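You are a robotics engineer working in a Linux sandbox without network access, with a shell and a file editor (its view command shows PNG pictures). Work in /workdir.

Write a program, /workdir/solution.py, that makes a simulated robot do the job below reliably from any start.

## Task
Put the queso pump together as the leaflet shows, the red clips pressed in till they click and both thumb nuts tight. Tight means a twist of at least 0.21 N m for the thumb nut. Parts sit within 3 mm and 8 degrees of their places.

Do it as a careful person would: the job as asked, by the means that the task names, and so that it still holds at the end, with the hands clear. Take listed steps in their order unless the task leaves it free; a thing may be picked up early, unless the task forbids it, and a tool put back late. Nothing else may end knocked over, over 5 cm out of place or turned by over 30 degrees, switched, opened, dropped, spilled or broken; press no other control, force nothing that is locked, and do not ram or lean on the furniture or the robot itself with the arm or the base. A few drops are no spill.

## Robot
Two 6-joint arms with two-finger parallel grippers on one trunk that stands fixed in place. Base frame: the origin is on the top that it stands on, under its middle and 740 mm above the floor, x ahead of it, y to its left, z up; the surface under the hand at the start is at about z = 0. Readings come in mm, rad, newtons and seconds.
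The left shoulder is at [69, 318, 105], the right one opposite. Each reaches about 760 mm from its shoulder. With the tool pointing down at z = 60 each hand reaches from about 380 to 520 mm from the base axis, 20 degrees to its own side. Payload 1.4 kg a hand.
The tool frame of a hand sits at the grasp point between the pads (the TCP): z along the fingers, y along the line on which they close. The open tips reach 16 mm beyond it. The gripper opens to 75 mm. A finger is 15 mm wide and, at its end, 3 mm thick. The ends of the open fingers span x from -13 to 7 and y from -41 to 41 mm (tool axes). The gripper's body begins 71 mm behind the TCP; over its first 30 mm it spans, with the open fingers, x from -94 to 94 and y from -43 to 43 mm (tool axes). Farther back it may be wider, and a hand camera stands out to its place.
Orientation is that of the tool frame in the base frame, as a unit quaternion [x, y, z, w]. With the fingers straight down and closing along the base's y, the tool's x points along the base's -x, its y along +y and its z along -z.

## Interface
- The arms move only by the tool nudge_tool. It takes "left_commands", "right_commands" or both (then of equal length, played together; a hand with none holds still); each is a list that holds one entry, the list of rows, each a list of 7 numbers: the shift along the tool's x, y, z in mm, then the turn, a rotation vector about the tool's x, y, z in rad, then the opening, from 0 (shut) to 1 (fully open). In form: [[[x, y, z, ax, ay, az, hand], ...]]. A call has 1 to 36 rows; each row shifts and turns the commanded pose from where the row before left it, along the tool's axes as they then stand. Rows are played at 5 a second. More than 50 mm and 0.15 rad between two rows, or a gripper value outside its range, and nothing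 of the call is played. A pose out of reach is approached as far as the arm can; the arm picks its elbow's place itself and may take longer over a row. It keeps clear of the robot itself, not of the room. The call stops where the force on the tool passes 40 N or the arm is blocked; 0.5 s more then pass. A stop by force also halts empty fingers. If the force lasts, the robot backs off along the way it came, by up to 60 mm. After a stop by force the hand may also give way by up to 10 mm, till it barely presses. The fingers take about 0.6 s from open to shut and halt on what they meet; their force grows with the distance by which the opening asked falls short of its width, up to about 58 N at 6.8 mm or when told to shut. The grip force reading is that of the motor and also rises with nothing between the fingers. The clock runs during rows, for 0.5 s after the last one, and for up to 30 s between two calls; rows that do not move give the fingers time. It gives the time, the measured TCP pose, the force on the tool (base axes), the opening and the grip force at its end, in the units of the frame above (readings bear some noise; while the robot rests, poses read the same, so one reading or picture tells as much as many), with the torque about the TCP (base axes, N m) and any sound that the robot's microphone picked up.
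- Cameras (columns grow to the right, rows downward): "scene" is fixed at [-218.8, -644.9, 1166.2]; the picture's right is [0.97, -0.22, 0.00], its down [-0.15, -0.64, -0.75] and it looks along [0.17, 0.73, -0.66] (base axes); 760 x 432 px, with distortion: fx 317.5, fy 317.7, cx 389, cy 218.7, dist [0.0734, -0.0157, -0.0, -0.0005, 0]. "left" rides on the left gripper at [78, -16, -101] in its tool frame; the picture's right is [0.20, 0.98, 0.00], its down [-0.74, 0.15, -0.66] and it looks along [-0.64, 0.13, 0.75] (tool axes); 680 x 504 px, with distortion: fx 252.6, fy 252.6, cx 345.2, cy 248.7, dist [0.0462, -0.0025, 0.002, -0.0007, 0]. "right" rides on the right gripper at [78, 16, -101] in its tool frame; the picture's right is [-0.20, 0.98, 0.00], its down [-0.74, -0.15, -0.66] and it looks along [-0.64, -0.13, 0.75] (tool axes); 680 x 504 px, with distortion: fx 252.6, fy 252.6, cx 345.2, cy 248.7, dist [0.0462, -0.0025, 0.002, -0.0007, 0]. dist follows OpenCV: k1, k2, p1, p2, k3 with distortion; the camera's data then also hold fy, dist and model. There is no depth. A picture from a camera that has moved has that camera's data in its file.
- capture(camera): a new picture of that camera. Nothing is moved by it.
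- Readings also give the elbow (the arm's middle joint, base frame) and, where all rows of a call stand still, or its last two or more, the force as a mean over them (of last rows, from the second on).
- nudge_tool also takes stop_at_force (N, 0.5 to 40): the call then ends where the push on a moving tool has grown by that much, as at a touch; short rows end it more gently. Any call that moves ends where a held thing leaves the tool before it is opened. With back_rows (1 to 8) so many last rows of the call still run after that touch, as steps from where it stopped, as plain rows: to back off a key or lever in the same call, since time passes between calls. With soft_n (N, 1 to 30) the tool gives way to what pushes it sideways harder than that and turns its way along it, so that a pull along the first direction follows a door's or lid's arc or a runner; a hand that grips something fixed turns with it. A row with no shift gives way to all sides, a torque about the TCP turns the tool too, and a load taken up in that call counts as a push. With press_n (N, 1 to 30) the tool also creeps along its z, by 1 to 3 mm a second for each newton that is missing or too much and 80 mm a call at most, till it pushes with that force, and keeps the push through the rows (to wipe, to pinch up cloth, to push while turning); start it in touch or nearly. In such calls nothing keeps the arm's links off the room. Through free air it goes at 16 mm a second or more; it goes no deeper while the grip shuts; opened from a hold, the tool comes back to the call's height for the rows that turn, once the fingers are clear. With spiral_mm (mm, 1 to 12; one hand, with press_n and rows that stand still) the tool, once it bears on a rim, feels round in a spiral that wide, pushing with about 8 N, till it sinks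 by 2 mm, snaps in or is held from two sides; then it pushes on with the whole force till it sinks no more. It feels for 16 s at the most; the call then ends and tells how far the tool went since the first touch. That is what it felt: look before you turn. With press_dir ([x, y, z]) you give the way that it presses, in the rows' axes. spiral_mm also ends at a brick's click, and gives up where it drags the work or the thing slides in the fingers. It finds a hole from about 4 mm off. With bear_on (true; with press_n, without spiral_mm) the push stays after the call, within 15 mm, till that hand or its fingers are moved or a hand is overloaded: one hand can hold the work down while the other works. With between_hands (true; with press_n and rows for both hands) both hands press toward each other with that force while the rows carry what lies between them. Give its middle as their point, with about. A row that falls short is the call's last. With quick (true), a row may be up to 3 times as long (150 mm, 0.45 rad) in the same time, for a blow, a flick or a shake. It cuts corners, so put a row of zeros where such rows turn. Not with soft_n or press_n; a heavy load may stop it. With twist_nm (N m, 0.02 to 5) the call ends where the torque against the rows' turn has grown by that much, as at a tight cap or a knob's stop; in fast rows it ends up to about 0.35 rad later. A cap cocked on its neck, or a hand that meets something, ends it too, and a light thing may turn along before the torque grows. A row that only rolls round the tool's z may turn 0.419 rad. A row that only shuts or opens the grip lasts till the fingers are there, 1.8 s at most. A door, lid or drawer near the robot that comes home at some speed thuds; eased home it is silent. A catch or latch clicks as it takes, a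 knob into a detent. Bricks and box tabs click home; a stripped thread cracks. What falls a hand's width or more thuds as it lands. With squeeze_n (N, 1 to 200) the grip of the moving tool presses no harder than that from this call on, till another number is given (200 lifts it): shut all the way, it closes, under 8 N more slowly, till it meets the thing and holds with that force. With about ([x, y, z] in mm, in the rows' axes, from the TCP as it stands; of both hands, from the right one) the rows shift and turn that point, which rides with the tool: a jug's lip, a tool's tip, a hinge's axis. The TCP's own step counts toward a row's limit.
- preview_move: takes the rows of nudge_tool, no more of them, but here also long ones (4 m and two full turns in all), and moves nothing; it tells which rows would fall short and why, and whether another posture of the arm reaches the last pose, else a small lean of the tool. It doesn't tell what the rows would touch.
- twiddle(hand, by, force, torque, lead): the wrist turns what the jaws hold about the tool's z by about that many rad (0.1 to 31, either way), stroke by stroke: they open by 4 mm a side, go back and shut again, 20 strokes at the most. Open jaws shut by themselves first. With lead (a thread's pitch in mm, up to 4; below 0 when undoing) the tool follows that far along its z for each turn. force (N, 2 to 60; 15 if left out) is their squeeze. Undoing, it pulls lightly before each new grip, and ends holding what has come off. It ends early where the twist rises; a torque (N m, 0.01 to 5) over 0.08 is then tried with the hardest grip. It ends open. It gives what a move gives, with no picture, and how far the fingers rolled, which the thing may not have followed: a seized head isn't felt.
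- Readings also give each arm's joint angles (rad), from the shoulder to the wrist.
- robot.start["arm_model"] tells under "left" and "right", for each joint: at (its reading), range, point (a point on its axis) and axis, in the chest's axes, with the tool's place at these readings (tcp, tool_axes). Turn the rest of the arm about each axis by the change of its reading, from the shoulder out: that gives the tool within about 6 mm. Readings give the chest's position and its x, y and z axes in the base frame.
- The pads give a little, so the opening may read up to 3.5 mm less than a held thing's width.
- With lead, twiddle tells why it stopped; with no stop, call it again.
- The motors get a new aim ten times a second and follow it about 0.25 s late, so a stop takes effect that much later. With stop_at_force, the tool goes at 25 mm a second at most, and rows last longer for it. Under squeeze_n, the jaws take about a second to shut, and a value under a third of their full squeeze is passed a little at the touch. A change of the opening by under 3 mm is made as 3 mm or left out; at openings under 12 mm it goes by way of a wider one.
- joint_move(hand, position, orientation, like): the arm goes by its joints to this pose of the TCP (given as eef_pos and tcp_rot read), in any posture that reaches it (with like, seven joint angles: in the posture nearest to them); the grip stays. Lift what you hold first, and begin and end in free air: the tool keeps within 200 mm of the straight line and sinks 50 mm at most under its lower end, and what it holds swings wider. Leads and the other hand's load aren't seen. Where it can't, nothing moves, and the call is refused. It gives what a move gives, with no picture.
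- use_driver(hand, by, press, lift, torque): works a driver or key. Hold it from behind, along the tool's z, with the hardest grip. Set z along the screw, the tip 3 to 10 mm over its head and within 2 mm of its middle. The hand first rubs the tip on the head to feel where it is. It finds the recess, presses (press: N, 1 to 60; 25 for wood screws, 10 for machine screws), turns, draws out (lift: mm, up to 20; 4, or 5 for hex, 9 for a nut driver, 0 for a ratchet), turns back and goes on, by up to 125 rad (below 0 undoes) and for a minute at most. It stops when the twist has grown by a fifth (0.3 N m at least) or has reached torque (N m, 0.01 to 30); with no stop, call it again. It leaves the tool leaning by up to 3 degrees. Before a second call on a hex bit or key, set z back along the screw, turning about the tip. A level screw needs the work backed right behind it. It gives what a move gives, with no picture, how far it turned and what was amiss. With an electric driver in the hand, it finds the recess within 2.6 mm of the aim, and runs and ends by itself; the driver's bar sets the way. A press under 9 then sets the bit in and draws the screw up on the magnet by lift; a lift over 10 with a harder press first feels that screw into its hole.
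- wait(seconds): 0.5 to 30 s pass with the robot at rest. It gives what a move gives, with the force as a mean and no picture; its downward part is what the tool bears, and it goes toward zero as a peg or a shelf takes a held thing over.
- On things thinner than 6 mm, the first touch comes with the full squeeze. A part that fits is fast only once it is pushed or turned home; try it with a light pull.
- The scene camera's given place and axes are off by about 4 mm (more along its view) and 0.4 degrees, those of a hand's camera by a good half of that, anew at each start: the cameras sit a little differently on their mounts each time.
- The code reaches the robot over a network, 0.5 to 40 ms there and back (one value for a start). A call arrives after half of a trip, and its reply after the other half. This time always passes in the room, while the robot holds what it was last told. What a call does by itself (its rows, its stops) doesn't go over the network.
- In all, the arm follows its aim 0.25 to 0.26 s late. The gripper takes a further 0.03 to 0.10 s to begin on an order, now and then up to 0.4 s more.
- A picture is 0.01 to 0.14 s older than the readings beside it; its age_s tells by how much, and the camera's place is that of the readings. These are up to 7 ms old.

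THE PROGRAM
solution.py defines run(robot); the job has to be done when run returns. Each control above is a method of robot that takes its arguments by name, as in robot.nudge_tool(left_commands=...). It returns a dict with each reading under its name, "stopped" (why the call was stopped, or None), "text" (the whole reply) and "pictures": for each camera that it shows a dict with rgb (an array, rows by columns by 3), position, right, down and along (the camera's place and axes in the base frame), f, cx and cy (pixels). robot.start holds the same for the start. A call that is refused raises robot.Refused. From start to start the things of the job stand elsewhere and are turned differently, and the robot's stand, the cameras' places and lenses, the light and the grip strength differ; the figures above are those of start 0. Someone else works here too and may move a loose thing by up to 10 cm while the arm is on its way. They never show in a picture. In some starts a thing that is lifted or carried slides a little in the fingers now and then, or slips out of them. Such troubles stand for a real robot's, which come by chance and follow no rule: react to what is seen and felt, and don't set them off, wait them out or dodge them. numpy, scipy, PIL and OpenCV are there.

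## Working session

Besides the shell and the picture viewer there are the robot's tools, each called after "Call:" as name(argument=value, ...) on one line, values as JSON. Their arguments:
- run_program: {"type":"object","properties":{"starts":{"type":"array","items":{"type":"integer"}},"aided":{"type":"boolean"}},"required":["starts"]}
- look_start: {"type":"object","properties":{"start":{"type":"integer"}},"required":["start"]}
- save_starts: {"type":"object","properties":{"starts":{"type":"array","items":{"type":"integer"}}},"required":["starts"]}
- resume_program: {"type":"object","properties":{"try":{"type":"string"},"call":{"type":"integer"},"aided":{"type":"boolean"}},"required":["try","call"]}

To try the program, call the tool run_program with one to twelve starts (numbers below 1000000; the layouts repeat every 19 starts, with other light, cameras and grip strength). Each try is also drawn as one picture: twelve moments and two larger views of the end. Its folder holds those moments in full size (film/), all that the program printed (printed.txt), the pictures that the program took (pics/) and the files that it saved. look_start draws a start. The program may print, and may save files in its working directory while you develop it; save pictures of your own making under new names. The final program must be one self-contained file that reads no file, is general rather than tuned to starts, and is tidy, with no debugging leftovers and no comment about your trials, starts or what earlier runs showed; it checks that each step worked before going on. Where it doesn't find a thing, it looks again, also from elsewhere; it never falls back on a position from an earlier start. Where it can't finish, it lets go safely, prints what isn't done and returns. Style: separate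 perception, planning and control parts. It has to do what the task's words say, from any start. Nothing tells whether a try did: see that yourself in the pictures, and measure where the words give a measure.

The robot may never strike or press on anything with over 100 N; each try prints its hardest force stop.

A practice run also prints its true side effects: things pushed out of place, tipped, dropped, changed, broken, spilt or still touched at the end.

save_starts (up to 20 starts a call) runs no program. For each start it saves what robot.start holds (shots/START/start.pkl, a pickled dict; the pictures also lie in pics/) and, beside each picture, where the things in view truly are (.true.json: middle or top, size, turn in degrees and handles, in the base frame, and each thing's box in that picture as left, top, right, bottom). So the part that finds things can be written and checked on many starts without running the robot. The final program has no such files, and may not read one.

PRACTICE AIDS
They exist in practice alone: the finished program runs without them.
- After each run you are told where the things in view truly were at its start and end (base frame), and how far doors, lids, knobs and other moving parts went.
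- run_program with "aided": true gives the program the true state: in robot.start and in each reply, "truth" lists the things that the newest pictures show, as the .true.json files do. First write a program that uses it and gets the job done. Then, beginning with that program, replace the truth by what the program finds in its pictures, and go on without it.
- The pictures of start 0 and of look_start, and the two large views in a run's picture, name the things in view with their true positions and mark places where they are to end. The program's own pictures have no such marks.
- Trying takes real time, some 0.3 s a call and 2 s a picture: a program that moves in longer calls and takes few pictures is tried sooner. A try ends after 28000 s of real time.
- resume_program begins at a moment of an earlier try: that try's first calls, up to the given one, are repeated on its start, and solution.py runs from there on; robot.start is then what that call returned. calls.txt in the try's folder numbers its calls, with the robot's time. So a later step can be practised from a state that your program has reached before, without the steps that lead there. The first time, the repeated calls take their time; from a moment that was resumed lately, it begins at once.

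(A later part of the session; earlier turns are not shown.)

Call:
run_program(starts=[200,201,202,203,204,205,206,207,208,209,210,211])

```text
start 200: the program ran to its end; ended at 1630 s after 692 calls; force stops 0; side effects: none; picture: runs/024_start200/film.png
truly, at the start (base frame, mm): pump housing middle [316.0, 356.0, 70.0], turned -87.0 degrees; bronze bush middle [251.0, 680.0, 17.0], turned -109.0 degrees; black rotor middle [183.0, 670.0, 29.0], turned -173.0 degrees; white roller middle [160.0, 51.0, 10.0], turned -147.0 degrees; white roller middle [271.0, 36.0, 22.0], turned -69.0 degrees; pump tube middle [402.0, 582.0, 19.0], turned 3.0 degrees; clear cover middle [411.0, 145.0, 35.0], turned -87.0 degrees; red tube clip middle [142.0, 295.0, 13.0], turned 135.0 degrees; thumb nut middle [240.0, 227.0, 21.0], turned 163.0 degrees; thumb nut middle [257.0, 98.0, 21.0], turned 126.0 degrees; brown prep board middle [427.0, 361.0, 6.0], turned -87.0 degrees; queso pump leaflet middle [594.0, 368.0, 145.0], turned -87.0 degrees; loose red shirt middle [272.0, -147.0, 44.0], its own corners (two of the hem, then the upper outer ends) [[177.0, -157.0, 5.0], [282.0, -128.0, 2.0], [192.0, -277.0, 12.0], [202.0, -88.0, 1.0]], the middle of its top edge [383.0, -180.0, 5.0], 12% lying open; folded crew shirt middle [346.0, -278.0, -289.0], turned -89.0 degrees; folded crew shirt middle [361.0, -281.0, -309.0], turned -91.0 degrees; shirt board middle [352.0, -280.0, -324.0], turned -90.0 degrees
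truly, at the end (base frame, mm): pump housing middle [316.0, 356.0, 70.0], turned -87.0 degrees; black rotor middle [327.0, 356.0, 78.0], turned -177.0 degrees; white roller middle [342.0, 342.0, 77.0], turned 138.0 degrees; white roller middle [313.0, 341.0, 77.0], turned 123.0 degrees; white roller middle [311.0, 370.0, 77.0], turned 175.0 degrees; blue retainer middle [327.0, 357.0, 97.0], turned -87.0 degrees; pump tube middle [293.0, 356.0, 77.0], turned -88.0 degrees; clear cover middle [411.0, 145.0, 35.0], turned -87.0 degrees; red tube clip middle [133.0, 315.0, 6.0], turned 89.0 degrees; red tube clip middle [247.0, 393.0, 87.0], turned -88.0 degrees; thumb nut middle [240.0, 227.0, 21.0], turned 163.0 degrees; thumb nut middle [257.0, 98.0, 21.0], turned 126.0 degrees
sim 1630s real 2019s cpu 352s calls 692; push clip [140. 293.  11.] by [ -31. -137.    0.] c7.7 lean 30 z[18. 18.  6.] | push clip [126. 320.   5.] by [ 5. 24.  0.] c11.3 lean 40 z[7. 7. 7.] | push clip [125. 343.   5.] by [  1. -25.   0.] c11.6 lean 30 z[6. 6. 6.] | push clip [124. 322.   5.] by [-1. 25.  0.] c11.7 lean 40 z[7. 7. 7.] | [481] clip: the left arm was stopped: fell short | [487] clip: the left arm was stopped: fell short | [499] clip: the left arm was stopped: fell short | push clip [120. 343.   5.] by [  7. -24.   0.] c16.3 lean 20 z[5. 5. 5.] | push clip [127. 314.   4.] by [ 5. 24.  0.] c11.4 lean 40 z[7. 7. 7.] | [560] clip: the left arm was stopped: fell short | push clip [127. 336.   5.] by [  1. -25.   0.] c11

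start 201: the program ran to its end; ended at 1704 s after 802 calls; force stops 0; side effects: none; picture: runs/024_start201/film.png
truly, at the start (base frame, mm): pump housing middle [325.0, 350.0, 70.0], turned -90.0 degrees; black rotor middle [311.0, 500.0, 29.0], turned -90.0 degrees; white roller middle [260.0, 673.0, 22.0], turned -122.0 degrees; white roller middle [217.0, 678.0, 22.0], turned -35.0 degrees; white roller middle [148.0, 60.0, 10.0], turned -7.0 degrees; white roller middle [319.0, 35.0, 22.0], turned -98.0 degrees; blue retainer middle [161.0, 570.0, 21.0], turned -165.0 degrees; pump tube middle [421.0, 572.0, 19.0], turned 0.0 degrees; clear cover middle [411.0, 135.0, 35.0], turned -90.0 degrees; red tube clip middle [237.0, 235.0, 18.0], turned 38.0 degrees; red tube clip middle [226.0, 135.0, 29.0], turned -90.0 degrees; thumb nut middle [128.0, 239.0, 9.0], turned 131.0 degrees; thumb nut middle [304.0, 107.0, 21.0], turned -117.0 degrees; brown prep board middle [436.0, 350.0, 6.0], turned -90.0 degrees; queso pump leaflet middle [603.0, 350.0, 145.0], turned -90.0 degrees; loose red shirt middle [272.0, -147.0, 44.0], its own corners (two of the hem, then the upper outer ends) [[177.0, -157.0, 5.0], [282.0, -128.0, 2.0], [192.0, -277.0, 12.0], [202.0, -88.0, 1.0]], the middle of its top edge [383.0, -180.0, 5.0], 12% lying open
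truly, at the end (base frame, mm): pump housing middle [324.0, 350.0, 70.0], turned -90.0 degrees; black rotor middle [335.0, 351.0, 78.0], turned -179.0 degrees; white roller middle [350.0, 336.0, 77.0], turned 41.0 degrees; white roller middle [320.0, 336.0, 77.0], turned -65.0 degrees; white roller middle [319.0, 365.0, 77.0], turned 161.0 degrees; white roller middle [349.0, 366.0, 77.0], turned -10.0 degrees; blue retainer middle [335.0, 350.0, 97.0], turned 0.0 degrees; pump tube middle [300.0, 350.0, 77.0], turned -90.0 degrees; clear cover middle [335.0, 351.0, 110.0], turned -90.0 degrees; red tube clip middle [257.0, 311.0, 87.0], turned -90.0 degrees; red tube clip middle [257.0, 390.0, 87.0], turned 90.0 degrees; thumb nut middle [334.0, 423.0, 124.0], turned 148.0 degrees; thumb nut middle [335.0, 279.0, 124.0], turned -99.0 degrees
sim 1704s real 2935s cpu 213s calls 802; [397] clip: the right arm was stopped: fell short | [403] clip: the right arm was stopped: fell short | [409] clip: the right arm was stopped: fell short | [414] clip: the right arm was stopped: fell short | push clip [270. 176.  17.] by [24.  6.  0.] c0.3 lean 0 z[15. 15. 15.] | push clip [292. 182.  17.] by [ -0. -25.   0.] c0.3 lean 0 z[15. 15. 15.] | push clip [287. 157.  18.] by [13. 22.  0.] c0.4 lean 10 z[16. 16. 16.] | [675] nut: the right arm was stopped: fell short | push nut [113. 237.   9.] by [ -29. -106.    0.] c3.4 lean 40 z[7. 7. 7.] | [802] done: the pump is together and both nuts are tight

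start 202: the program ran to its end; ended at 1924 s after 929 calls; force stops 0; side effects: none; picture: runs/024_start202/film.png
truly, at the start (base frame, mm): pump housing middle [325.0, -50.0, 70.0], turned -90.0 degrees; bronze bush middle [158.0, 155.0, 13.0], turned -87.0 degrees; black rotor middle [453.0, 31.0, 29.0], turned 87.0 degrees; white roller middle [280.0, 210.0, 22.0], turned -2.0 degrees; white roller middle [393.0, 69.0, 22.0], turned -126.0 degrees; white roller middle [223.0, -421.0, 10.0], turned 96.0 degrees; white roller middle [235.0, -403.0, 9.0], turned -6.0 degrees; blue retainer middle [289.0, 111.0, 22.0], turned -91.0 degrees; pump tube middle [428.0, 194.0, 19.0], turned 12.0 degrees; clear cover middle [411.0, -265.0, 35.0], turned -90.0 degrees; red tube clip middle [120.0, -58.0, 6.0], turned -82.0 degrees; red tube clip middle [464.0, -71.0, 18.0], turned 79.0 degrees; thumb nut middle [156.0, 69.0, 14.0], turned -2.0 degrees; thumb nut middle [314.0, -316.0, 21.0], turned 39.0 degrees; brown prep board middle [436.0, -50.0, 6.0], turned -90.0 degrees; loose red shirt middle [272.0, -547.0, 44.0], its own corners (two of the hem, then the upper outer ends) [[177.0, -557.0, 5.0], [282.0, -528.0, 2.0], [192.0, -677.0, 12.0], [202.0, -488.0, 1.0]], the middle of its top edge [383.0, -580.0, 5.0], 12% lying open
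truly, at the end (base frame, mm): pump housing middle [325.0, -50.0, 70.0], turned -90.0 degrees; black rotor middle [335.0, -50.0, 78.0], turned 90.0 degrees; white roller middle [321.0, -36.0, 77.0], turned -28.0 degrees; white roller middle [350.0, -65.0, 77.0], turned 2.0 degrees; white roller middle [320.0, -65.0, 77.0], turned -12.0 degrees; blue retainer middle [336.0, -50.0, 97.0], turned -90.0 degrees; pump tube middle [300.0, -50.0, 77.0], turned -90.0 degrees; clear cover middle [336.0, -49.0, 110.0], turned -90.0 degrees; red tube clip middle [258.0, -89.0, 87.0], turned 90.0 degrees; red tube clip middle [258.0, -10.0, 87.0], turned -90.0 degrees; thumb nut middle [336.0, 22.0, 124.0], turned 133.0 degrees; thumb nut middle [336.0, -122.0, 124.0], turned 57.0 degrees; loose red shirt middle [272.0, -547.0, 43.0], its own corners (two of the hem, then the upper outer ends) [[177.0, -557.0, 5.0], [282.0, -528.0, 2.0], [192.0, -677.0, 12.0], [202.0, -488.0, 1.0]], the middle of its top edge [383.0, -580.0, 5.0], 12% lying open
sim 1924s real 3590s cpu 235s calls 929; [69] bush: it is not where it was | [303] roller: the fingers stop 10 mm from their place | [532] clip: the fingers stop 5 mm from their place | [576] clip: it is not where it was | [929] done: the pump is together and both nuts are tight

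start 203: the program ran to its end; ended at 1564 s after 811 calls; force stops 0; side effects: none; picture: runs/024_start203/film.png
truly, at the start (base frame, mm): pump housing middle [325.0, 350.0, 70.0], turned -90.0 degrees; bronze bush middle [279.0, 666.0, 17.0], turned -89.0 degrees; black rotor middle [311.0, 500.0, 29.0], turned -90.0 degrees; white roller middle [183.0, 539.0, 22.0], turned -100.0 degrees; white roller middle [129.0, 101.0, 10.0], turned -11.0 degrees; blue retainer middle [181.0, 486.0, 22.0], turned -162.0 degrees; pump tube middle [423.0, 603.0, 19.0], turned -3.0 degrees; clear cover middle [411.0, 135.0, 35.0], turned -90.0 degrees; red tube clip middle [156.0, 346.0, 14.0], turned 131.0 degrees; red tube clip middle [467.0, 271.0, 18.0], turned -2.0 degrees; thumb nut middle [223.0, 184.0, 21.0], turned 3.0 degrees; thumb nut middle [446.0, 344.0, 21.0], turned 89.0 degrees; loose red shirt middle [272.0, -147.0, 44.0], its own corners (two of the hem, then the upper outer ends) [[177.0, -157.0, 5.0], [282.0, -128.0, 2.0], [192.0, -277.0, 12.0], [202.0, -88.0, 1.0]], the middle of its top edge [383.0, -180.0, 5.0], 12% lying open; brown prep board middle [436.0, 350.0, 6.0], turned -90.0 degrees
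truly, at the end (base frame, mm): pump housing middle [325.0, 350.0, 70.0], turned -90.0 degrees; black rotor middle [336.0, 350.0, 78.0], turned -89.0 degrees; white roller middle [321.0, 365.0, 77.0], turned -154.0 degrees; white roller middle [321.0, 335.0, 77.0], turned -112.0 degrees; white roller middle [350.0, 365.0, 77.0], turned 102.0 degrees; white roller middle [351.0, 335.0, 77.0], turned 134.0 degrees; blue retainer middle [336.0, 350.0, 97.0], turned 180.0 degrees; pump tube middle [300.0, 351.0, 77.0], turned -90.0 degrees; clear cover middle [336.0, 350.0, 110.0], turned -90.0 degrees; red tube clip middle [258.0, 311.0, 87.0], turned 92.0 degrees; red tube clip middle [258.0, 390.0, 87.0], turned 92.0 degrees; thumb nut middle [336.0, 278.0, 124.0], turned -2.0 degrees; thumb nut middle [336.0, 422.0, 124.0], turned 178.0 degrees; loose red shirt middle [272.0, -147.0, 42.0], its own corners (two of the hem, then the upper outer ends) [[177.0, -157.0, 5.0], [282.0, -128.0, 2.0], [192.0, -277.0, 12.0], [202.0, -88.0, 1.0]], the middle of its top edge [383.0, -180.0, 5.0], 12% lying open
sim 1564s real 3027s cpu 134s calls 811; [126] roller: it is not where it was | [176] roller: the fingers stop 6 mm from their place | push clip [145. 349.  13.] by [-29. 106.   0.] c2.7 lean 10 z[17. 17.  4.] | [541] cover: the fingers stop 14 mm from their place | [811] done: the pump is together and both nuts are tight

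start 204: the program ran to its end; ended at 1551 s after 780 calls; force stops 0; side effects: none; picture: runs/024_start204/film.png
truly, at the start (base frame, mm): pump housing middle [325.0, 350.0, 70.0], turned -90.0 degrees; bronze bush middle [287.0, 520.0, 17.0], turned 130.0 degrees; white roller middle [201.0, 700.0, 9.0], turned 3.0 degrees; white roller middle [250.0, 650.0, 22.0], turned -157.0 degrees; white roller middle [152.0, 119.0, 10.0], turned 111.0 degrees; blue retainer middle [306.0, 638.0, 22.0], turned 2.0 degrees; pump tube middle [467.0, 623.0, 19.0], turned -88.0 degrees; clear cover middle [411.0, 135.0, 35.0], turned -90.0 degrees; red tube clip middle [197.0, 344.0, 18.0], turned -30.0 degrees; red tube clip middle [226.0, 135.0, 29.0], turned -90.0 degrees; thumb nut middle [179.0, 424.0, 21.0], turned 157.0 degrees; thumb nut middle [315.0, 71.0, 21.0], turned -34.0 degrees; loose red shirt middle [272.0, -147.0, 44.0], its own corners (two of the hem, then the upper outer ends) [[177.0, -157.0, 5.0], [282.0, -128.0, 2.0], [192.0, -277.0, 12.0], [202.0, -88.0, 1.0]], the middle of its top edge [383.0, -180.0, 5.0], 12% lying open; brown prep board middle [436.0, 350.0, 6.0], turned -90.0 degrees
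truly, at the end (base frame, mm): pump housing middle [324.0, 351.0, 70.0], turned -89.0 degrees; black rotor middle [335.0, 351.0, 78.0], turned 179.0 degrees; white roller middle [320.0, 336.0, 77.0], turned 70.0 degrees; white roller middle [350.0, 336.0, 77.0], turned 112.0 degrees; white roller middle [350.0, 366.0, 77.0], turned 150.0 degrees; white roller middle [320.0, 366.0, 77.0], turned 154.0 degrees; blue retainer middle [335.0, 351.0, 97.0], turned -90.0 degrees; pump tube middle [300.0, 350.0, 77.0], turned -91.0 degrees; clear cover middle [335.0, 350.0, 110.0], turned -89.0 degrees; red tube clip middle [257.0, 311.0, 87.0], turned 91.0 degrees; red tube clip middle [256.0, 390.0, 87.0], turned 90.0 degrees; thumb nut middle [334.0, 423.0, 124.0], turned 179.0 degrees; thumb nut middle [336.0, 279.0, 124.0], turned -12.0 degrees; loose red shirt middle [272.0, -147.0, 43.0], its own corners (two of the hem, then the upper outer ends) [[177.0, -157.0, 5.0], [282.0, -128.0, 2.0], [192.0, -277.0, 12.0], [202.0, -88.0, 1.0]], the middle of its top edge [383.0, -180.0, 5.0], 12% lying open
sim 1551s real 3024s cpu 134s calls 780; [64] bush: it sticks 14 mm above its seat | [177] roller: it sticks 31 mm above its seat | [414] clip: the left arm was stopped: fell short | push clip [192. 348.  17.] by [ -6. -24.   0.] c8.5 lean 30 z[18. 18. 18.] | push clip [188. 334.  17.] by [  1. -50.   0.] c4.9 lean 30 z[18. 18. 18.] | [458] clip: the left arm was stopped: fell short | push clip [175. 294.  17.] by [ 22. -77.   0.] c3.6 lean 40 z[19. 19. 19.] | [780] done: the pump is together and both nuts are tight

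start 205: the program ran to its end; ended at 1855 s after 939 calls; force stops 0; side effects: none; picture: runs/024_start205/film.png
truly, at the start (base frame, mm): pump housing middle [319.0, 348.0, 70.0], turned -91.0 degrees; bronze bush middle [290.0, 673.0, 17.0], turned 69.0 degrees; black rotor middle [307.0, 498.0, 29.0], turned -91.0 degrees; white roller middle [137.0, 505.0, 9.0], turned -95.0 degrees; white roller middle [350.0, 640.0, 22.0], turned -175.0 degrees; white roller middle [180.0, 145.0, 22.0], turned -86.0 degrees; blue retainer middle [155.0, 641.0, 19.0], turned 99.0 degrees; pump tube middle [431.0, 529.0, 19.0], turned 177.0 degrees; clear cover middle [401.0, 132.0, 35.0], turned -91.0 degrees; red tube clip middle [183.0, 250.0, 18.0], turned -125.0 degrees; red tube clip middle [241.0, 134.0, 18.0], turned 113.0 degrees; thumb nut middle [164.0, 441.0, 21.0], turned 9.0 degrees; thumb nut middle [458.0, 296.0, 21.0], turned -107.0 degrees; loose red shirt middle [272.0, -147.0, 44.0], its own corners (two of the hem, then the upper outer ends) [[177.0, -157.0, 5.0], [282.0, -128.0, 2.0], [192.0, -277.0, 12.0], [202.0, -88.0, 1.0]], the middle of its top edge [383.0, -180.0, 5.0], 12% lying open
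truly, at the end (base frame, mm): pump housing middle [319.0, 348.0, 70.0], turned -91.0 degrees; black rotor middle [330.0, 348.0, 78.0], turned 180.0 degrees; white roller middle [315.0, 363.0, 77.0], turned 86.0 degrees; white roller middle [345.0, 333.0, 77.0], turned 109.0 degrees; white roller middle [344.0, 363.0, 77.0], turned -154.0 degrees; white roller middle [315.0, 333.0, 77.0], turned -38.0 degrees; blue retainer middle [330.0, 348.0, 97.0], turned -1.0 degrees; pump tube middle [296.0, 348.0, 77.0], turned -91.0 degrees; clear cover middle [331.0, 347.0, 110.0], turned -91.0 degrees; red tube clip middle [251.0, 310.0, 87.0], turned 89.0 degrees; red tube clip middle [253.0, 388.0, 87.0], turned 90.0 degrees; thumb nut middle [329.0, 276.0, 124.0], turned -90.0 degrees; thumb nut middle [331.0, 420.0, 124.0], turned 51.0 degrees; loose red shirt middle [272.0, -147.0, 44.0], its own corners (two of the hem, then the upper outer ends) [[177.0, -157.0, 5.0], [282.0, -128.0, 2.0], [192.0, -277.0, 12.0], [202.0, -88.0, 1.0]], the middle of its top edge [383.0, -180.0, 5.0], 12% lying open
sim 1855s real 3477s cpu 155s calls 939; [159] roller: it is not where it was | [237] roller: the fingers stop 8 mm from their place | [301] retainer: it is not where it was | [505] clip: the left arm was stopped: fell short | [567] clip: it sticks 12 mm above its seat | [735] nut: the fingers shut to 18 mm instead of 30 | push nut [460. 288.  26.] by [-12.  49.   0.] c0.7 lean 0 z[16. 16. 16.] | [914] nut: the left arm was stopped: fell short | [939] done: the pump is together and both nuts are tight

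start 206: the program ran to its end; ended at 2224 s after 1033 calls; force stops 1, the hardest at 45 N; side effects: none; picture: runs/024_start206/film.png
truly, at the start (base frame, mm): pump housing middle [212.0, 69.0, 68.0], turned 2.0 degrees; bronze bush middle [407.0, 67.0, 17.0], turned -102.0 degrees; black rotor middle [186.0, 359.0, 29.0], turned 86.0 degrees; white roller middle [276.0, 277.0, 22.0], turned -46.0 degrees; white roller middle [444.0, 190.0, 22.0], turned -24.0 degrees; white roller middle [327.0, -163.0, 22.0], turned 111.0 degrees; blue retainer middle [283.0, 360.0, 22.0], turned 44.0 degrees; pump tube middle [415.0, 339.0, 19.0], turned -7.0 degrees; clear cover middle [411.0, -165.0, 35.0], turned -90.0 degrees; red tube clip middle [263.0, -103.0, 18.0], turned -92.0 degrees; red tube clip middle [357.0, 54.0, 18.0], turned -81.0 degrees; thumb nut middle [149.0, -63.0, 15.0], turned 112.0 degrees; thumb nut middle [344.0, -291.0, 14.0], turned 50.0 degrees; loose red shirt middle [272.0, -447.0, 44.0], its own corners (two of the hem, then the upper outer ends) [[177.0, -457.0, 5.0], [282.0, -428.0, 2.0], [192.0, -577.0, 12.0], [202.0, -388.0, 1.0]], the middle of its top edge [383.0, -480.0, 5.0], 12% lying open; brown prep board middle [436.0, 50.0, 6.0], turned -90.0 degrees; queso pump leaflet middle [603.0, 50.0, 145.0], turned -90.0 degrees
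truly, at the end (base frame, mm): pump housing middle [212.0, 69.0, 68.0], turned 2.0 degrees; blue retainer middle [210.0, 80.0, 95.0], turned 2.0 degrees; pump tube middle [213.0, 45.0, 75.0], turned 0.0 degrees; clear cover middle [210.0, 80.0, 108.0], turned 2.0 degrees; red tube clip middle [253.0, 4.0, 86.0], turned 2.0 degrees; red tube clip middle [174.0, 1.0, 84.0], turned -177.0 degrees; thumb nut middle [218.0, -144.0, 21.0], turned 61.0 degrees; thumb nut middle [282.0, 83.0, 124.0], turned 130.0 degrees; loose red shirt middle [272.0, -448.0, 43.0], its own corners (two of the hem, then the upper outer ends) [[177.0, -457.0, 5.0], [282.0, -428.0, 2.0], [192.0, -577.0, 12.0], [202.0, -388.0, 1.0]], the middle of its top edge [383.0, -480.0, 5.0], 12% lying open
sim 2224s real 3603s cpu 314s calls 1033; [232] roller: the right arm was stopped: fell short | push roller [ 163. -278.   11.] by [ 56. -57.   0.] c2.7 lean 30 z[17. 17. 17.] | [250] roller: the right arm was stopped: fell short | [696] nut: the fingers stop 7 mm from their place | [711] nut: the fingers stop 12 mm from their place | [725] nut: the fingers stop 8 mm from their place | push nut [168. -79.  14.] by [-24.  -6.   0.] c0.4 lean 10 z[18. 18.  4.] | [766] nut: the fingers stop 10 mm from their place | push nut [138. -99.   9.] by [  6. -24.   0.] c0.4 lean 10 z[4. 4. 4.] | [800] nut: the grasp does not fit | push nut [ 141. -119.    8.] by [-18. -18.   0.] c0.4 lean 10 z[4. 4. 4.] | push nut [ 116. -142.    8.] by [18. 18

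start 207: the program ran to its end; ended at 2603 s after 1564 calls; force stops 0; side effects: none; picture: runs/024_start207/film.png
truly, at the start (base frame, mm): pump housing middle [223.0, 336.0, 68.0], turned -2.0 degrees; bronze bush middle [404.0, 388.0, 17.0], turned -48.0 degrees; black rotor middle [400.0, 523.0, 29.0], turned 147.0 degrees; white roller middle [429.0, 330.0, 22.0], turned -129.0 degrees; white roller middle [231.0, 25.0, 22.0], turned 140.0 degrees; white roller middle [322.0, 34.0, 22.0], turned 10.0 degrees; blue retainer middle [181.0, 567.0, 22.0], turned -93.0 degrees; pump tube middle [330.0, 641.0, 19.0], turned -96.0 degrees; clear cover middle [411.0, 135.0, 35.0], turned -90.0 degrees; red tube clip middle [257.0, 148.0, 18.0], turned 96.0 degrees; thumb nut middle [258.0, 204.0, 21.0], turned 125.0 degrees; thumb nut middle [277.0, 79.0, 21.0], turned 118.0 degrees; brown prep board middle [436.0, 350.0, 6.0], turned -90.0 degrees; queso pump leaflet middle [603.0, 350.0, 145.0], turned -90.0 degrees; loose red shirt middle [272.0, -147.0, 44.0], its own corners (two of the hem, then the upper outer ends) [[177.0, -157.0, 5.0], [282.0, -128.0, 2.0], [192.0, -277.0, 12.0], [202.0, -88.0, 1.0]], the middle of its top edge [383.0, -180.0, 5.0], 12% lying open; shirt board middle [352.0, -280.0, -324.0], turned -90.0 degrees
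truly, at the end (base frame, mm): pump housing middle [215.0, 337.0, 68.0], turned -2.0 degrees; black rotor middle [215.0, 347.0, 76.0], turned 178.0 degrees; white roller middle [200.0, 362.0, 75.0], turned -103.0 degrees; white roller middle [230.0, 362.0, 76.0], turned 75.0 degrees; white roller middle [199.0, 333.0, 75.0], turned -137.0 degrees; white roller middle [229.0, 332.0, 76.0], turned 93.0 degrees; blue retainer middle [214.0, 347.0, 95.0], turned -92.0 degrees; pump tube middle [214.0, 313.0, 75.0], turned -2.0 degrees; clear cover middle [215.0, 347.0, 108.0], turned -2.0 degrees; red tube clip middle [252.0, 268.0, 86.0], turned -2.0 degrees; red tube clip middle [173.0, 271.0, 84.0], turned -2.0 degrees; thumb nut middle [142.0, 350.0, 120.0], turned 53.0 degrees; thumb nut middle [286.0, 345.0, 124.0], turned 152.0 degrees; loose red shirt middle [272.0, -147.0, 44.0], its own corners (two of the hem, then the upper outer ends) [[177.0, -157.0, 5.0], [282.0, -128.0, 2.0], [192.0, -277.0, 12.0], [202.0, -88.0, 1.0]], the middle of its top edge [383.0, -180.0, 5.0], 12% lying open; shirt board middle [352.0, -280.0, -324.0], turned -90.0 degrees
sim 2603s real 7288s cpu 205s calls 1564; [61] bush: it sticks 13 mm above its seat | [1379] nut: it is tight, but does not show on the cover | [1383] nut: the housing is not where it was | [1395] nut: the housing is not in view | [1407] nut: the housing is not in view | [1419] nut: the housing is not in view | [1431] nut: the housing is not in view | [1443] nut: the housing is not in view | [1455] nut: the housing is not in view | [1467] nut: the housing is not in view | [1479] nut: the housing is not in view | [1491] nut: the housing is not in view | [1503] nut: the housing is not in view | [1515] nut: the housing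 is not in view | [1527] nut: the housing is not in view | [1539] nut: the housing is not in view | [1551] nut: the hou

start 208: the program ran to its end; ended at 1705 s after 864 calls; force stops 0; side effects: none; picture: runs/024_start208/film.png
truly, at the start (base frame, mm): pump housing middle [327.0, 351.0, 70.0], turned -89.0 degrees; bronze bush middle [203.0, 477.0, 17.0], turned -128.0 degrees; black rotor middle [447.0, 566.0, 29.0], turned 107.0 degrees; white roller middle [173.0, 10.0, 10.0], turned -139.0 degrees; white roller middle [397.0, 27.0, 22.0], turned -174.0 degrees; blue retainer middle [295.0, 619.0, 22.0], turned -178.0 degrees; pump tube middle [156.0, 662.0, 15.0], turned -74.0 degrees; clear cover middle [411.0, 135.0, 35.0], turned -90.0 degrees; red tube clip middle [183.0, 357.0, 18.0], turned -10.0 degrees; red tube clip middle [337.0, 11.0, 15.0], turned 137.0 degrees; thumb nut middle [296.0, 130.0, 21.0], turned -90.0 degrees; loose red shirt middle [272.0, -147.0, 44.0], its own corners (two of the hem, then the upper outer ends) [[177.0, -157.0, 5.0], [282.0, -128.0, 2.0], [192.0, -277.0, 12.0], [202.0, -88.0, 1.0]], the middle of its top edge [383.0, -180.0, 5.0], 12% lying open; brown prep board middle [436.0, 350.0, 6.0], turned -90.0 degrees
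truly, at the end (base frame, mm): pump housing middle [324.0, 354.0, 70.0], turned -91.0 degrees; black rotor middle [335.0, 354.0, 78.0], turned -2.0 degrees; white roller middle [349.0, 339.0, 77.0], turned -47.0 degrees; white roller middle [319.0, 340.0, 77.0], turned 77.0 degrees; white roller middle [350.0, 368.0, 77.0], turned 9.0 degrees; white roller middle [320.0, 369.0, 77.0], turned 61.0 degrees; blue retainer middle [334.0, 354.0, 97.0], turned 179.0 degrees; pump tube middle [301.0, 355.0, 77.0], turned -91.0 degrees; clear cover middle [336.0, 355.0, 110.0], turned -91.0 degrees; red tube clip middle [256.0, 316.0, 87.0], turned 89.0 degrees; red tube clip middle [258.0, 395.0, 87.0], turned -91.0 degrees; thumb nut middle [336.0, 426.0, 124.0], turned -79.0 degrees; thumb nut middle [333.0, 282.0, 124.0], turned -75.0 degrees; loose red shirt middle [272.0, -147.0, 43.0], its own corners (two of the hem, then the upper outer ends) [[177.0, -157.0, 5.0], [282.0, -128.0, 2.0], [192.0, -277.0, 12.0], [202.0, -88.0, 1.0]], the middle of its top edge [383.0, -180.0, 5.0], 12% lying open
sim 1705s real 3087s cpu 162s calls 864; [81] rotor: it is not where it was | [337] clip: the fingers stop 5 mm from their place | push clip [173. 360.  16.] by [-0. 80.  0.] c1.8 lean 10 z[17. 17. 17.] | [468] clip: it is not where it was | [520] clip: it is not where it was | [864] done: the pump is together and both nuts are tight

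start 209: the program ran to its end; ended at 1087 s after 541 calls; force stops 0; side effects: none; picture: runs/024_start209/film.png
truly, at the start (base frame, mm): pump housing middle [325.0, 350.0, 70.0], turned -90.0 degrees; bronze bush middle [160.0, 583.0, 13.0], turned 63.0 degrees; black rotor middle [311.0, 500.0, 29.0], turned -90.0 degrees; white roller middle [249.0, 519.0, 22.0], turned -78.0 degrees; white roller middle [147.0, 673.0, 9.0], turned 85.0 degrees; white roller middle [145.0, 81.0, 10.0], turned 92.0 degrees; white roller middle [388.0, 24.0, 22.0], turned 173.0 degrees; blue retainer middle [256.0, 679.0, 22.0], turned -156.0 degrees; pump tube middle [421.0, 572.0, 19.0], turned 0.0 degrees; clear cover middle [411.0, 135.0, 35.0], turned -90.0 degrees; red tube clip middle [157.0, 248.0, 14.0], turned -166.0 degrees; red tube clip middle [252.0, 111.0, 18.0], turned 140.0 degrees; thumb nut middle [180.0, 432.0, 21.0], turned 88.0 degrees; thumb nut middle [280.0, -23.0, 9.0], turned -56.0 degrees; loose red shirt middle [272.0, -147.0, 44.0], its own corners (two of the hem, then the upper outer ends) [[177.0, -157.0, 5.0], [282.0, -128.0, 2.0], [192.0, -277.0, 12.0], [202.0, -88.0, 1.0]], the middle of its top edge [383.0, -180.0, 5.0], 12% lying open; brown prep board middle [436.0, 350.0, 6.0], turned -90.0 degrees
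truly, at the end (base frame, mm): pump housing middle [325.0, 350.0, 70.0], turned -90.0 degrees; black rotor middle [336.0, 350.0, 78.0], turned -175.0 degrees; blue retainer middle [336.0, 350.0, 97.0], turned -176.0 degrees; pump tube middle [302.0, 350.0, 77.0], turned -90.0 degrees; clear cover middle [397.0, 59.0, 35.0], turned -49.0 degrees; red tube clip middle [258.0, 310.0, 87.0], turned -90.0 degrees; red tube clip middle [258.0, 389.0, 87.0], turned 91.0 degrees; thumb nut middle [180.0, 432.0, 21.0], turned 88.0 degrees; thumb nut middle [280.0, -23.0, 9.0], turned -56.0 degrees; loose red shirt middle [272.0, -147.0, 44.0], its own corners (two of the hem, then the upper outer ends) [[177.0, -157.0, 5.0], [282.0, -128.0, 2.0], [192.0, -277.0, 12.0], [202.0, -88.0, 1.0]], the middle of its top edge [383.0, -180.0, 5.0], 12% lying open
sim 1087s real 1619s cpu 184s calls 541; [390] clip: the left arm was stopped: fell short | push clip [165. 248.  12.] by [ -29. -106.    0.] c1.1 lean 10 z[17. 17.  4.] | [487] cover: it has slipped in the fingers | [540] the cover is nowhere in view | [541] not done: cover, nut

start 210: the program ran to its end; ended at 1688 s after 810 calls; force stops 0; side effects: none; picture: runs/024_start210/film.png
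truly, at the start (base frame, mm): pump housing middle [325.0, -50.0, 70.0], turned -90.0 degrees; black rotor middle [250.0, 118.0, 29.0], turned 101.0 degrees; white roller middle [478.0, 61.0, 22.0], turned 59.0 degrees; white roller middle [191.0, 164.0, 22.0], turned -148.0 degrees; white roller middle [180.0, -360.0, 22.0], turned -95.0 degrees; white roller middle [315.0, -313.0, 22.0], turned -172.0 degrees; blue retainer middle [314.0, 244.0, 22.0], turned -55.0 degrees; pump tube middle [421.0, 172.0, 19.0], turned 0.0 degrees; clear cover middle [411.0, -265.0, 35.0], turned -90.0 degrees; red tube clip middle [79.0, -53.0, 6.0], turned 41.0 degrees; red tube clip middle [285.0, -387.0, 15.0], turned 44.0 degrees; thumb nut middle [183.0, -19.0, 21.0], turned -69.0 degrees; thumb nut middle [463.0, -90.0, 21.0], turned 62.0 degrees; brown prep board middle [436.0, -50.0, 6.0], turned -90.0 degrees; loose red shirt middle [272.0, -547.0, 44.0], its own corners (two of the hem, then the upper outer ends) [[177.0, -557.0, 5.0], [282.0, -528.0, 2.0], [192.0, -677.0, 12.0], [202.0, -488.0, 1.0]], the middle of its top edge [383.0, -580.0, 5.0], 12% lying open; queso pump leaflet middle [603.0, -50.0, 145.0], turned -90.0 degrees
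truly, at the end (base frame, mm): pump housing middle [324.0, -50.0, 70.0], turned -90.0 degrees; black rotor middle [335.0, -50.0, 78.0], turned 90.0 degrees; white roller middle [350.0, -35.0, 77.0], turned -27.0 degrees; white roller middle [320.0, -35.0, 77.0], turned -146.0 degrees; blue retainer middle [336.0, -50.0, 97.0], turned -90.0 degrees; pump tube middle [300.0, -50.0, 77.0], turned -90.0 degrees; clear cover middle [335.0, -49.0, 110.0], turned -91.0 degrees; red tube clip middle [257.0, -89.0, 87.0], turned -91.0 degrees; red tube clip middle [258.0, -10.0, 87.0], turned 90.0 degrees; thumb nut middle [335.0, -122.0, 124.0], turned -94.0 degrees; thumb nut middle [336.0, 22.0, 124.0], turned -8.0 degrees; loose red shirt middle [272.0, -547.0, 44.0], its own corners (two of the hem, then the upper outer ends) [[177.0, -557.0, 5.0], [282.0, -528.0, 2.0], [192.0, -677.0, 12.0], [202.0, -488.0, 1.0]], the middle of its top edge [383.0, -580.0, 5.0], 12% lying open
sim 1688s real 2780s cpu 201s calls 810; [544] nut: the fingers stop 8 mm from their place | [810] done: the pump is together and both nuts are tight

start 211: the program ran to its end; ended at 2171 s after 1055 calls; force stops 1, the hardest at 48 N; side effects: none; picture: runs/024_start211/film.png
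truly, at the start (base frame, mm): pump housing middle [300.0, 279.0, 70.0], turned 79.0 degrees; bronze bush middle [195.0, 684.0, 14.0], turned -166.0 degrees; black rotor middle [295.0, 534.0, 29.0], turned -91.0 degrees; white roller middle [281.0, 617.0, 22.0], turned 34.0 degrees; white roller middle [184.0, 582.0, 22.0], turned -72.0 degrees; white roller middle [307.0, 133.0, 22.0], turned -94.0 degrees; blue retainer middle [398.0, 687.0, 20.0], turned 52.0 degrees; pump tube middle [421.0, 552.0, 19.0], turned -6.0 degrees; clear cover middle [398.0, 69.0, 35.0], turned -95.0 degrees; red tube clip middle [174.0, 180.0, 18.0], turned -137.0 degrees; red tube clip middle [428.0, 298.0, 18.0], turned -89.0 degrees; thumb nut middle [140.0, 228.0, 9.0], turned -102.0 degrees; thumb nut middle [272.0, -17.0, 9.0], turned -45.0 degrees; brown prep board middle [436.0, 350.0, 6.0], turned -90.0 degrees; queso pump leaflet middle [603.0, 350.0, 145.0], turned -90.0 degrees; loose red shirt middle [272.0, -147.0, 44.0], its own corners (two of the hem, then the upper outer ends) [[177.0, -157.0, 5.0], [282.0, -128.0, 2.0], [192.0, -277.0, 12.0], [202.0, -88.0, 1.0]], the middle of its top edge [383.0, -180.0, 5.0], 12% lying open
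truly, at the end (base frame, mm): pump housing middle [310.0, 284.0, 70.0], turned 72.0 degrees; black rotor middle [300.0, 287.0, 78.0], turned -107.0 degrees; white roller middle [290.0, 306.0, 77.0], turned 72.0 degrees; white roller middle [282.0, 277.0, 77.0], turned 68.0 degrees; blue retainer middle [300.0, 288.0, 97.0], turned -17.0 degrees; pump tube middle [336.0, 276.0, 77.0], turned 74.0 degrees; clear cover middle [301.0, 288.0, 110.0], turned 73.0 degrees; red tube clip middle [362.0, 226.0, 87.0], turned -107.0 degrees; red tube clip middle [386.0, 302.0, 87.0], turned 72.0 degrees; thumb nut middle [149.0, 259.0, 9.0], turned -108.0 degrees; thumb nut middle [322.0, 356.0, 124.0], turned -28.0 degrees; loose red shirt middle [272.0, -147.0, 44.0], its own corners (two of the hem, then the upper outer ends) [[177.0, -157.0, 5.0], [282.0, -128.0, 2.0], [192.0, -277.0, 12.0], [202.0, -88.0, 1.0]], the middle of its top edge [383.0, -180.0, 5.0], 12% lying open
sim 2171s real 3207s cpu 283s calls 1055; push nut [329. 516.  21.] by [-24.   7.   0.] c0.7 lean 0 z[15. 15. 15.] | [644] nut: it is not where it was | [655] nut: it is not where it was | [784] nut: the left arm was stopped: fell short | push nut [131. 228.   9.] by [ 7. 24.  0.] c10.0 lean 20 z[5. 5. 5.] | [807] nut: the left arm was stopped: fell short | push nut [139. 258.   9.] by [ 7. 24.  0.] c15.2 lean 20 z[5. 5. 5.] | push nut [143. 290.   9.] by [ -0. -25.   0.] c15.4 lean 30 z[6. 6. 6.] | push nut [142. 258.   9.] by [ 0. 25.  0.] c15.6 lean 20 z[5. 5. 5.] | push nut [144. 289.   9.] by [ -0. -25.   0.] c11.4 lean 30 z[6. 6. 6.] | push nut [142. 256.   9.] by [ 0. 25.  0.] c15.5 lean 20 z[5. 5. 5.] | [909] nut: the left a
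```

```bash
cd /workdir; grep -E '!!|PUSHED|far arm|TEXT|choose clip|hunt|^\[[0-9 s]*\] housing' runs/024_start200/log.txt | cut -c1-260 | head -70; ls runs/024_start200/*.pkl | tr '\n' ' ' | sed 's/runs.024_start200.//g'
```

```text
[64 132s] far arm [-0.5  0.2 -0.3  4.4  1.6 -4.2 -0.1 -0.8 -0. ] [16.1 -4.7 -3.6]
[64 132s] housing [325.4 353.6  12.1] 2.4 parts [('tube', [400.0, 581.0, 19.0]), ('cover', [409.0, 141.0, 35.0]), ('retainer', [303.0, 568.0, 21.0]), ('rotor', [182.0, 668.0, 29.0]), ('bush', [250.0, 678.0, 17.0]), ('clip', [141.0, 291.0, 11.0]), ('clip', [266
[300 547s] choose clip left cost 10.8 seat 0 w 32/44 at [269. 481.  30.] lean 0
[304 560s] choose clip left cost 10.3 seat 0 w 32/46 at [267. 481.  30.] lean 0
[307 570s] choose clip left cost 10.5 seat 0 w 32/44 at [266. 480.  30.] lean 0
[321 603s] choose clip right cost 7.5 seat 0 w 32/44 at [277. 152.  29.] lean 40
[326 615s] choose clip right cost 8.1 seat 0 w 32/44 at [274. 150.  29.] lean 40
[329 636s] choose clip right cost 7.4 seat 0 w 32/44 at [275. 150.  29.] lean 40
[344 668s] choose clip left cost 1.2 seat 0 w 12/26 at [286. 168.  50.] lean 0
[348 682s] choose clip left cost 1.2 seat 0 w 12/26 at [287. 169.  50.] lean 0
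[351 699s] choose clip left cost 0.5 seat 0 w 12/26 at [286. 170.  49.] lean 0
[384 752s] choose clip None
[388 761s] choose clip None
[396 800s] PUSHED push clip [140. 293.  11.] by [ -31. -137.    0.] c7.7 lean 30 z[18. 18.  6.]
[405 813s] hunt clip [110. 156.  11.] True [124. 319.   6.]
[405 813s] choose clip None
[409 825s] choose clip None
[417 850s] PUSHED push clip [126. 320.   5.] by [ 5. 24.  0.] c11.3 lean 40 z[7. 7. 7.]
[424 864s] hunt clip [131. 344.   5.] True [125. 344.   5.]
[424 864s] choose clip None
[429 878s] choose clip None
[438 910s] PUSHED push clip [125. 343.   5.] by [  1. -25.   0.] c11.6 lean 30 z[6. 6. 6.]
[452 943s] hunt clip [126. 318.   5.] True [124. 322.   5.]
[452 943s] choose clip None
[456 957s] choose clip None
[464 982s] PUSHED push clip [124. 322.   5.] by [-1. 25.  0.] c11.7 lean 40 z[7. 7. 7.]
[472 999s] hunt clip [123. 347.   5.] True [119. 345.   5.]
[472 999s] choose clip None
[477 1012s] choose clip None
[478 1026s]    TEXT , approached as far as the arm can: row 31 (row 31: the arm would meet the robot's body; short by 12.0 mm and 0.017 rad) rows 33 motors [ 0.89 -0.18  0.72  1.3   0.19 -0.63]
[481 1029s] !! clip: the left arm was stopped: fell short
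[481 1029s] choose clip None
[484 1040s]    TEXT , approached as far as the arm can: row 7 (row 7: the arm would meet the robot's body; short by 3.0 mm and 0.0 rad) rows 10 motors [ 0.93 -0.14  0.86  1.16  0.2  -0.6 ]
[487 1043s] !! clip: the left arm was stopped: fell short
[488 1045s] choose clip None
[496 1063s]    TEXT , approached as far as the arm can: row 1 (row 1: the arm would meet the robot's body; short by 4.0 mm and 0.0 rad) rows 15 motors [ 0.94 -0.13  0.88  1.13  0.21 -0.59]
[498 1064s]    TEXT , approached as far as the arm can: row 1 (row 1: the arm would meet the robot's body; short by 5.0 mm and 0.017 rad) rows 2 motors [ 0.94 -0.13  0.88  1.13  0.21 -0.59]
[499 1065s] !! clip: the left arm was stopped: fell short
[515 1102s] hunt clip [126. 321.   5.] True [120. 345.   5.]
[515 1102s] choose clip None
[519 1111s] choose clip None
[526 1136s] PUSHED push clip [120. 343.   5.] by [  7. -24.   0.] c16.3 lean 20 z[5. 5. 5.]
[534 1153s] hunt clip [128. 319.   5.] True [127. 315.   5.]
[534 1153s] choose clip None
[538 1165s] choose clip None
[544 1186s] PUSHED push clip [127. 314.   4.] by [ 5. 24.  0.] c11.4 lean 40 z[7. 7. 7.]
[552 1200s] hunt clip [132. 338.   4.] True [127. 336.   5.]
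[552 1200s] choose clip None
[556 1214s] choose clip None
[557 1224s]    TEXT , approached as far as the arm can: row 12 (row 12: the arm would meet the robot's body; short by 6.0 mm and 0.017 rad) rows 15 motors [ 1.    0.08  0.61  1.39 -0.   -0.48]
[560 1227s] !! clip: the left arm was stopped: fell short
[560 1227s] choose clip None
[566 1246s] PUSHED push clip [127. 336.   5.] by [  1. -25.   0.] c11.5 lean 30 z[6. 6. 6.]
[574 1264s] hunt clip [128. 311.   5.] True [130. 311.   5.]
[574 1264s] choose clip None
[578 1279s] choose clip None
[579 1295s]    TEXT , approached as far as the arm can: row 34 (row 34: the arm would meet the robot's body; short by 8.0 mm and 0.087 rad) rows 36 motors [-0.71 -0.65  0.7   1.47 -0.01  1.21]
[582 1298s] !! clip: the left arm was stopped: fell short
[582 1298s] choose clip None
[588 1321s] PUSHED push clip [130. 311.   5.] by [ 5. 24.  0.] c11.3 lean 40 z[7. 7. 7.]
[595 1333s] hunt clip [136. 335.   5.] True [130. 338.   5.]
[595 1333s] choose clip None
[599 1345s] choose clip None
[606 1373s] PUSHED push clip [129. 338.   5.] by [  1. -25.   0.] c12.4 lean 30 z[6. 6. 6.]
[614 1391s] hunt clip [130. 313.   5.] True [131. 310.   5.]
[614 1391s] choose clip None
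[618 1407s] choose clip None
[626 1437s]    TEXT , approached as far as the arm can: row 9 (row 9: the arm would meet the other arm; short by 4.0 mm and 0.0 rad) rows 19 motors [ 1.32  0.74 -0.04 -0.06  0.31  1.28]
[629 1439s] !! clip: the right arm was stopped: fell short
[640 1466s] hunt clip [130. 333.   5.] True [130. 309.   5.]
ck_0064_survey.pkl ck_0071_picked_bush.pkl ck_0095_bush.pkl ck_0095_seat_bush.pkl ck_0102_picked_rotor.pkl ck_0125_rotor.pkl ck_0125_seat_rotor.pkl ck_0136_picked_roller.pkl ck_0157_roller.pkl ck_0157_seat_roller.pkl ck_0166_picked_roller.pkl ck_0189_roller.pkl ck_0189_seat_roller.pkl ck_0196_picked_roller.pkl ck_0220_roller.pkl ck_0220_seat_roller.pkl ck_0230_picked_roller.pkl ck_0248_roller.pkl ck_0248_seat_roller.pkl ck_0257_picked_retainer.pkl ck_0274_retainer.pkl ck_0274_seat_retainer.pkl ck_0283_picked_tube.pkl ck_0300_seat_tube.pkl ck_0300_tube.pkl ck_0304_insp_clip.pkl ck_0314_picked_clip.pkl ck_0326_insp_clip.pkl ck_0338_picked_clip.pkl ck_0348_insp_clip.pkl ck_0358_picked_clip.pkl ck_0384_clip.pkl ck_0384_seat_clip.pkl ck_0388_insp_clip.pkl ck_0409_insp_clip.pkl ck_0429_insp_clip.pkl ck_0456_insp_clip.pkl ck_0477_insp_clip.pkl ck_0478_short.pkl ck_0484_short.pkl ck_0496_short.pkl ck_0498_short.pkl ck_0519_insp_clip.pkl ck_0538_insp_clip.pkl ck_0556_insp_clip.pkl ck_0557_short.pkl ck_0578_insp_clip.pkl ck_0579_short.pkl ck_0599_insp_clip.pkl ck_0618_insp_clip.pkl ck_0626_short.pkl ck_0644_insp_clip.pkl ck_0664_insp_clip.pkl ck_0687_insp_clip.pkl ck_0688_short.pkl 
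```

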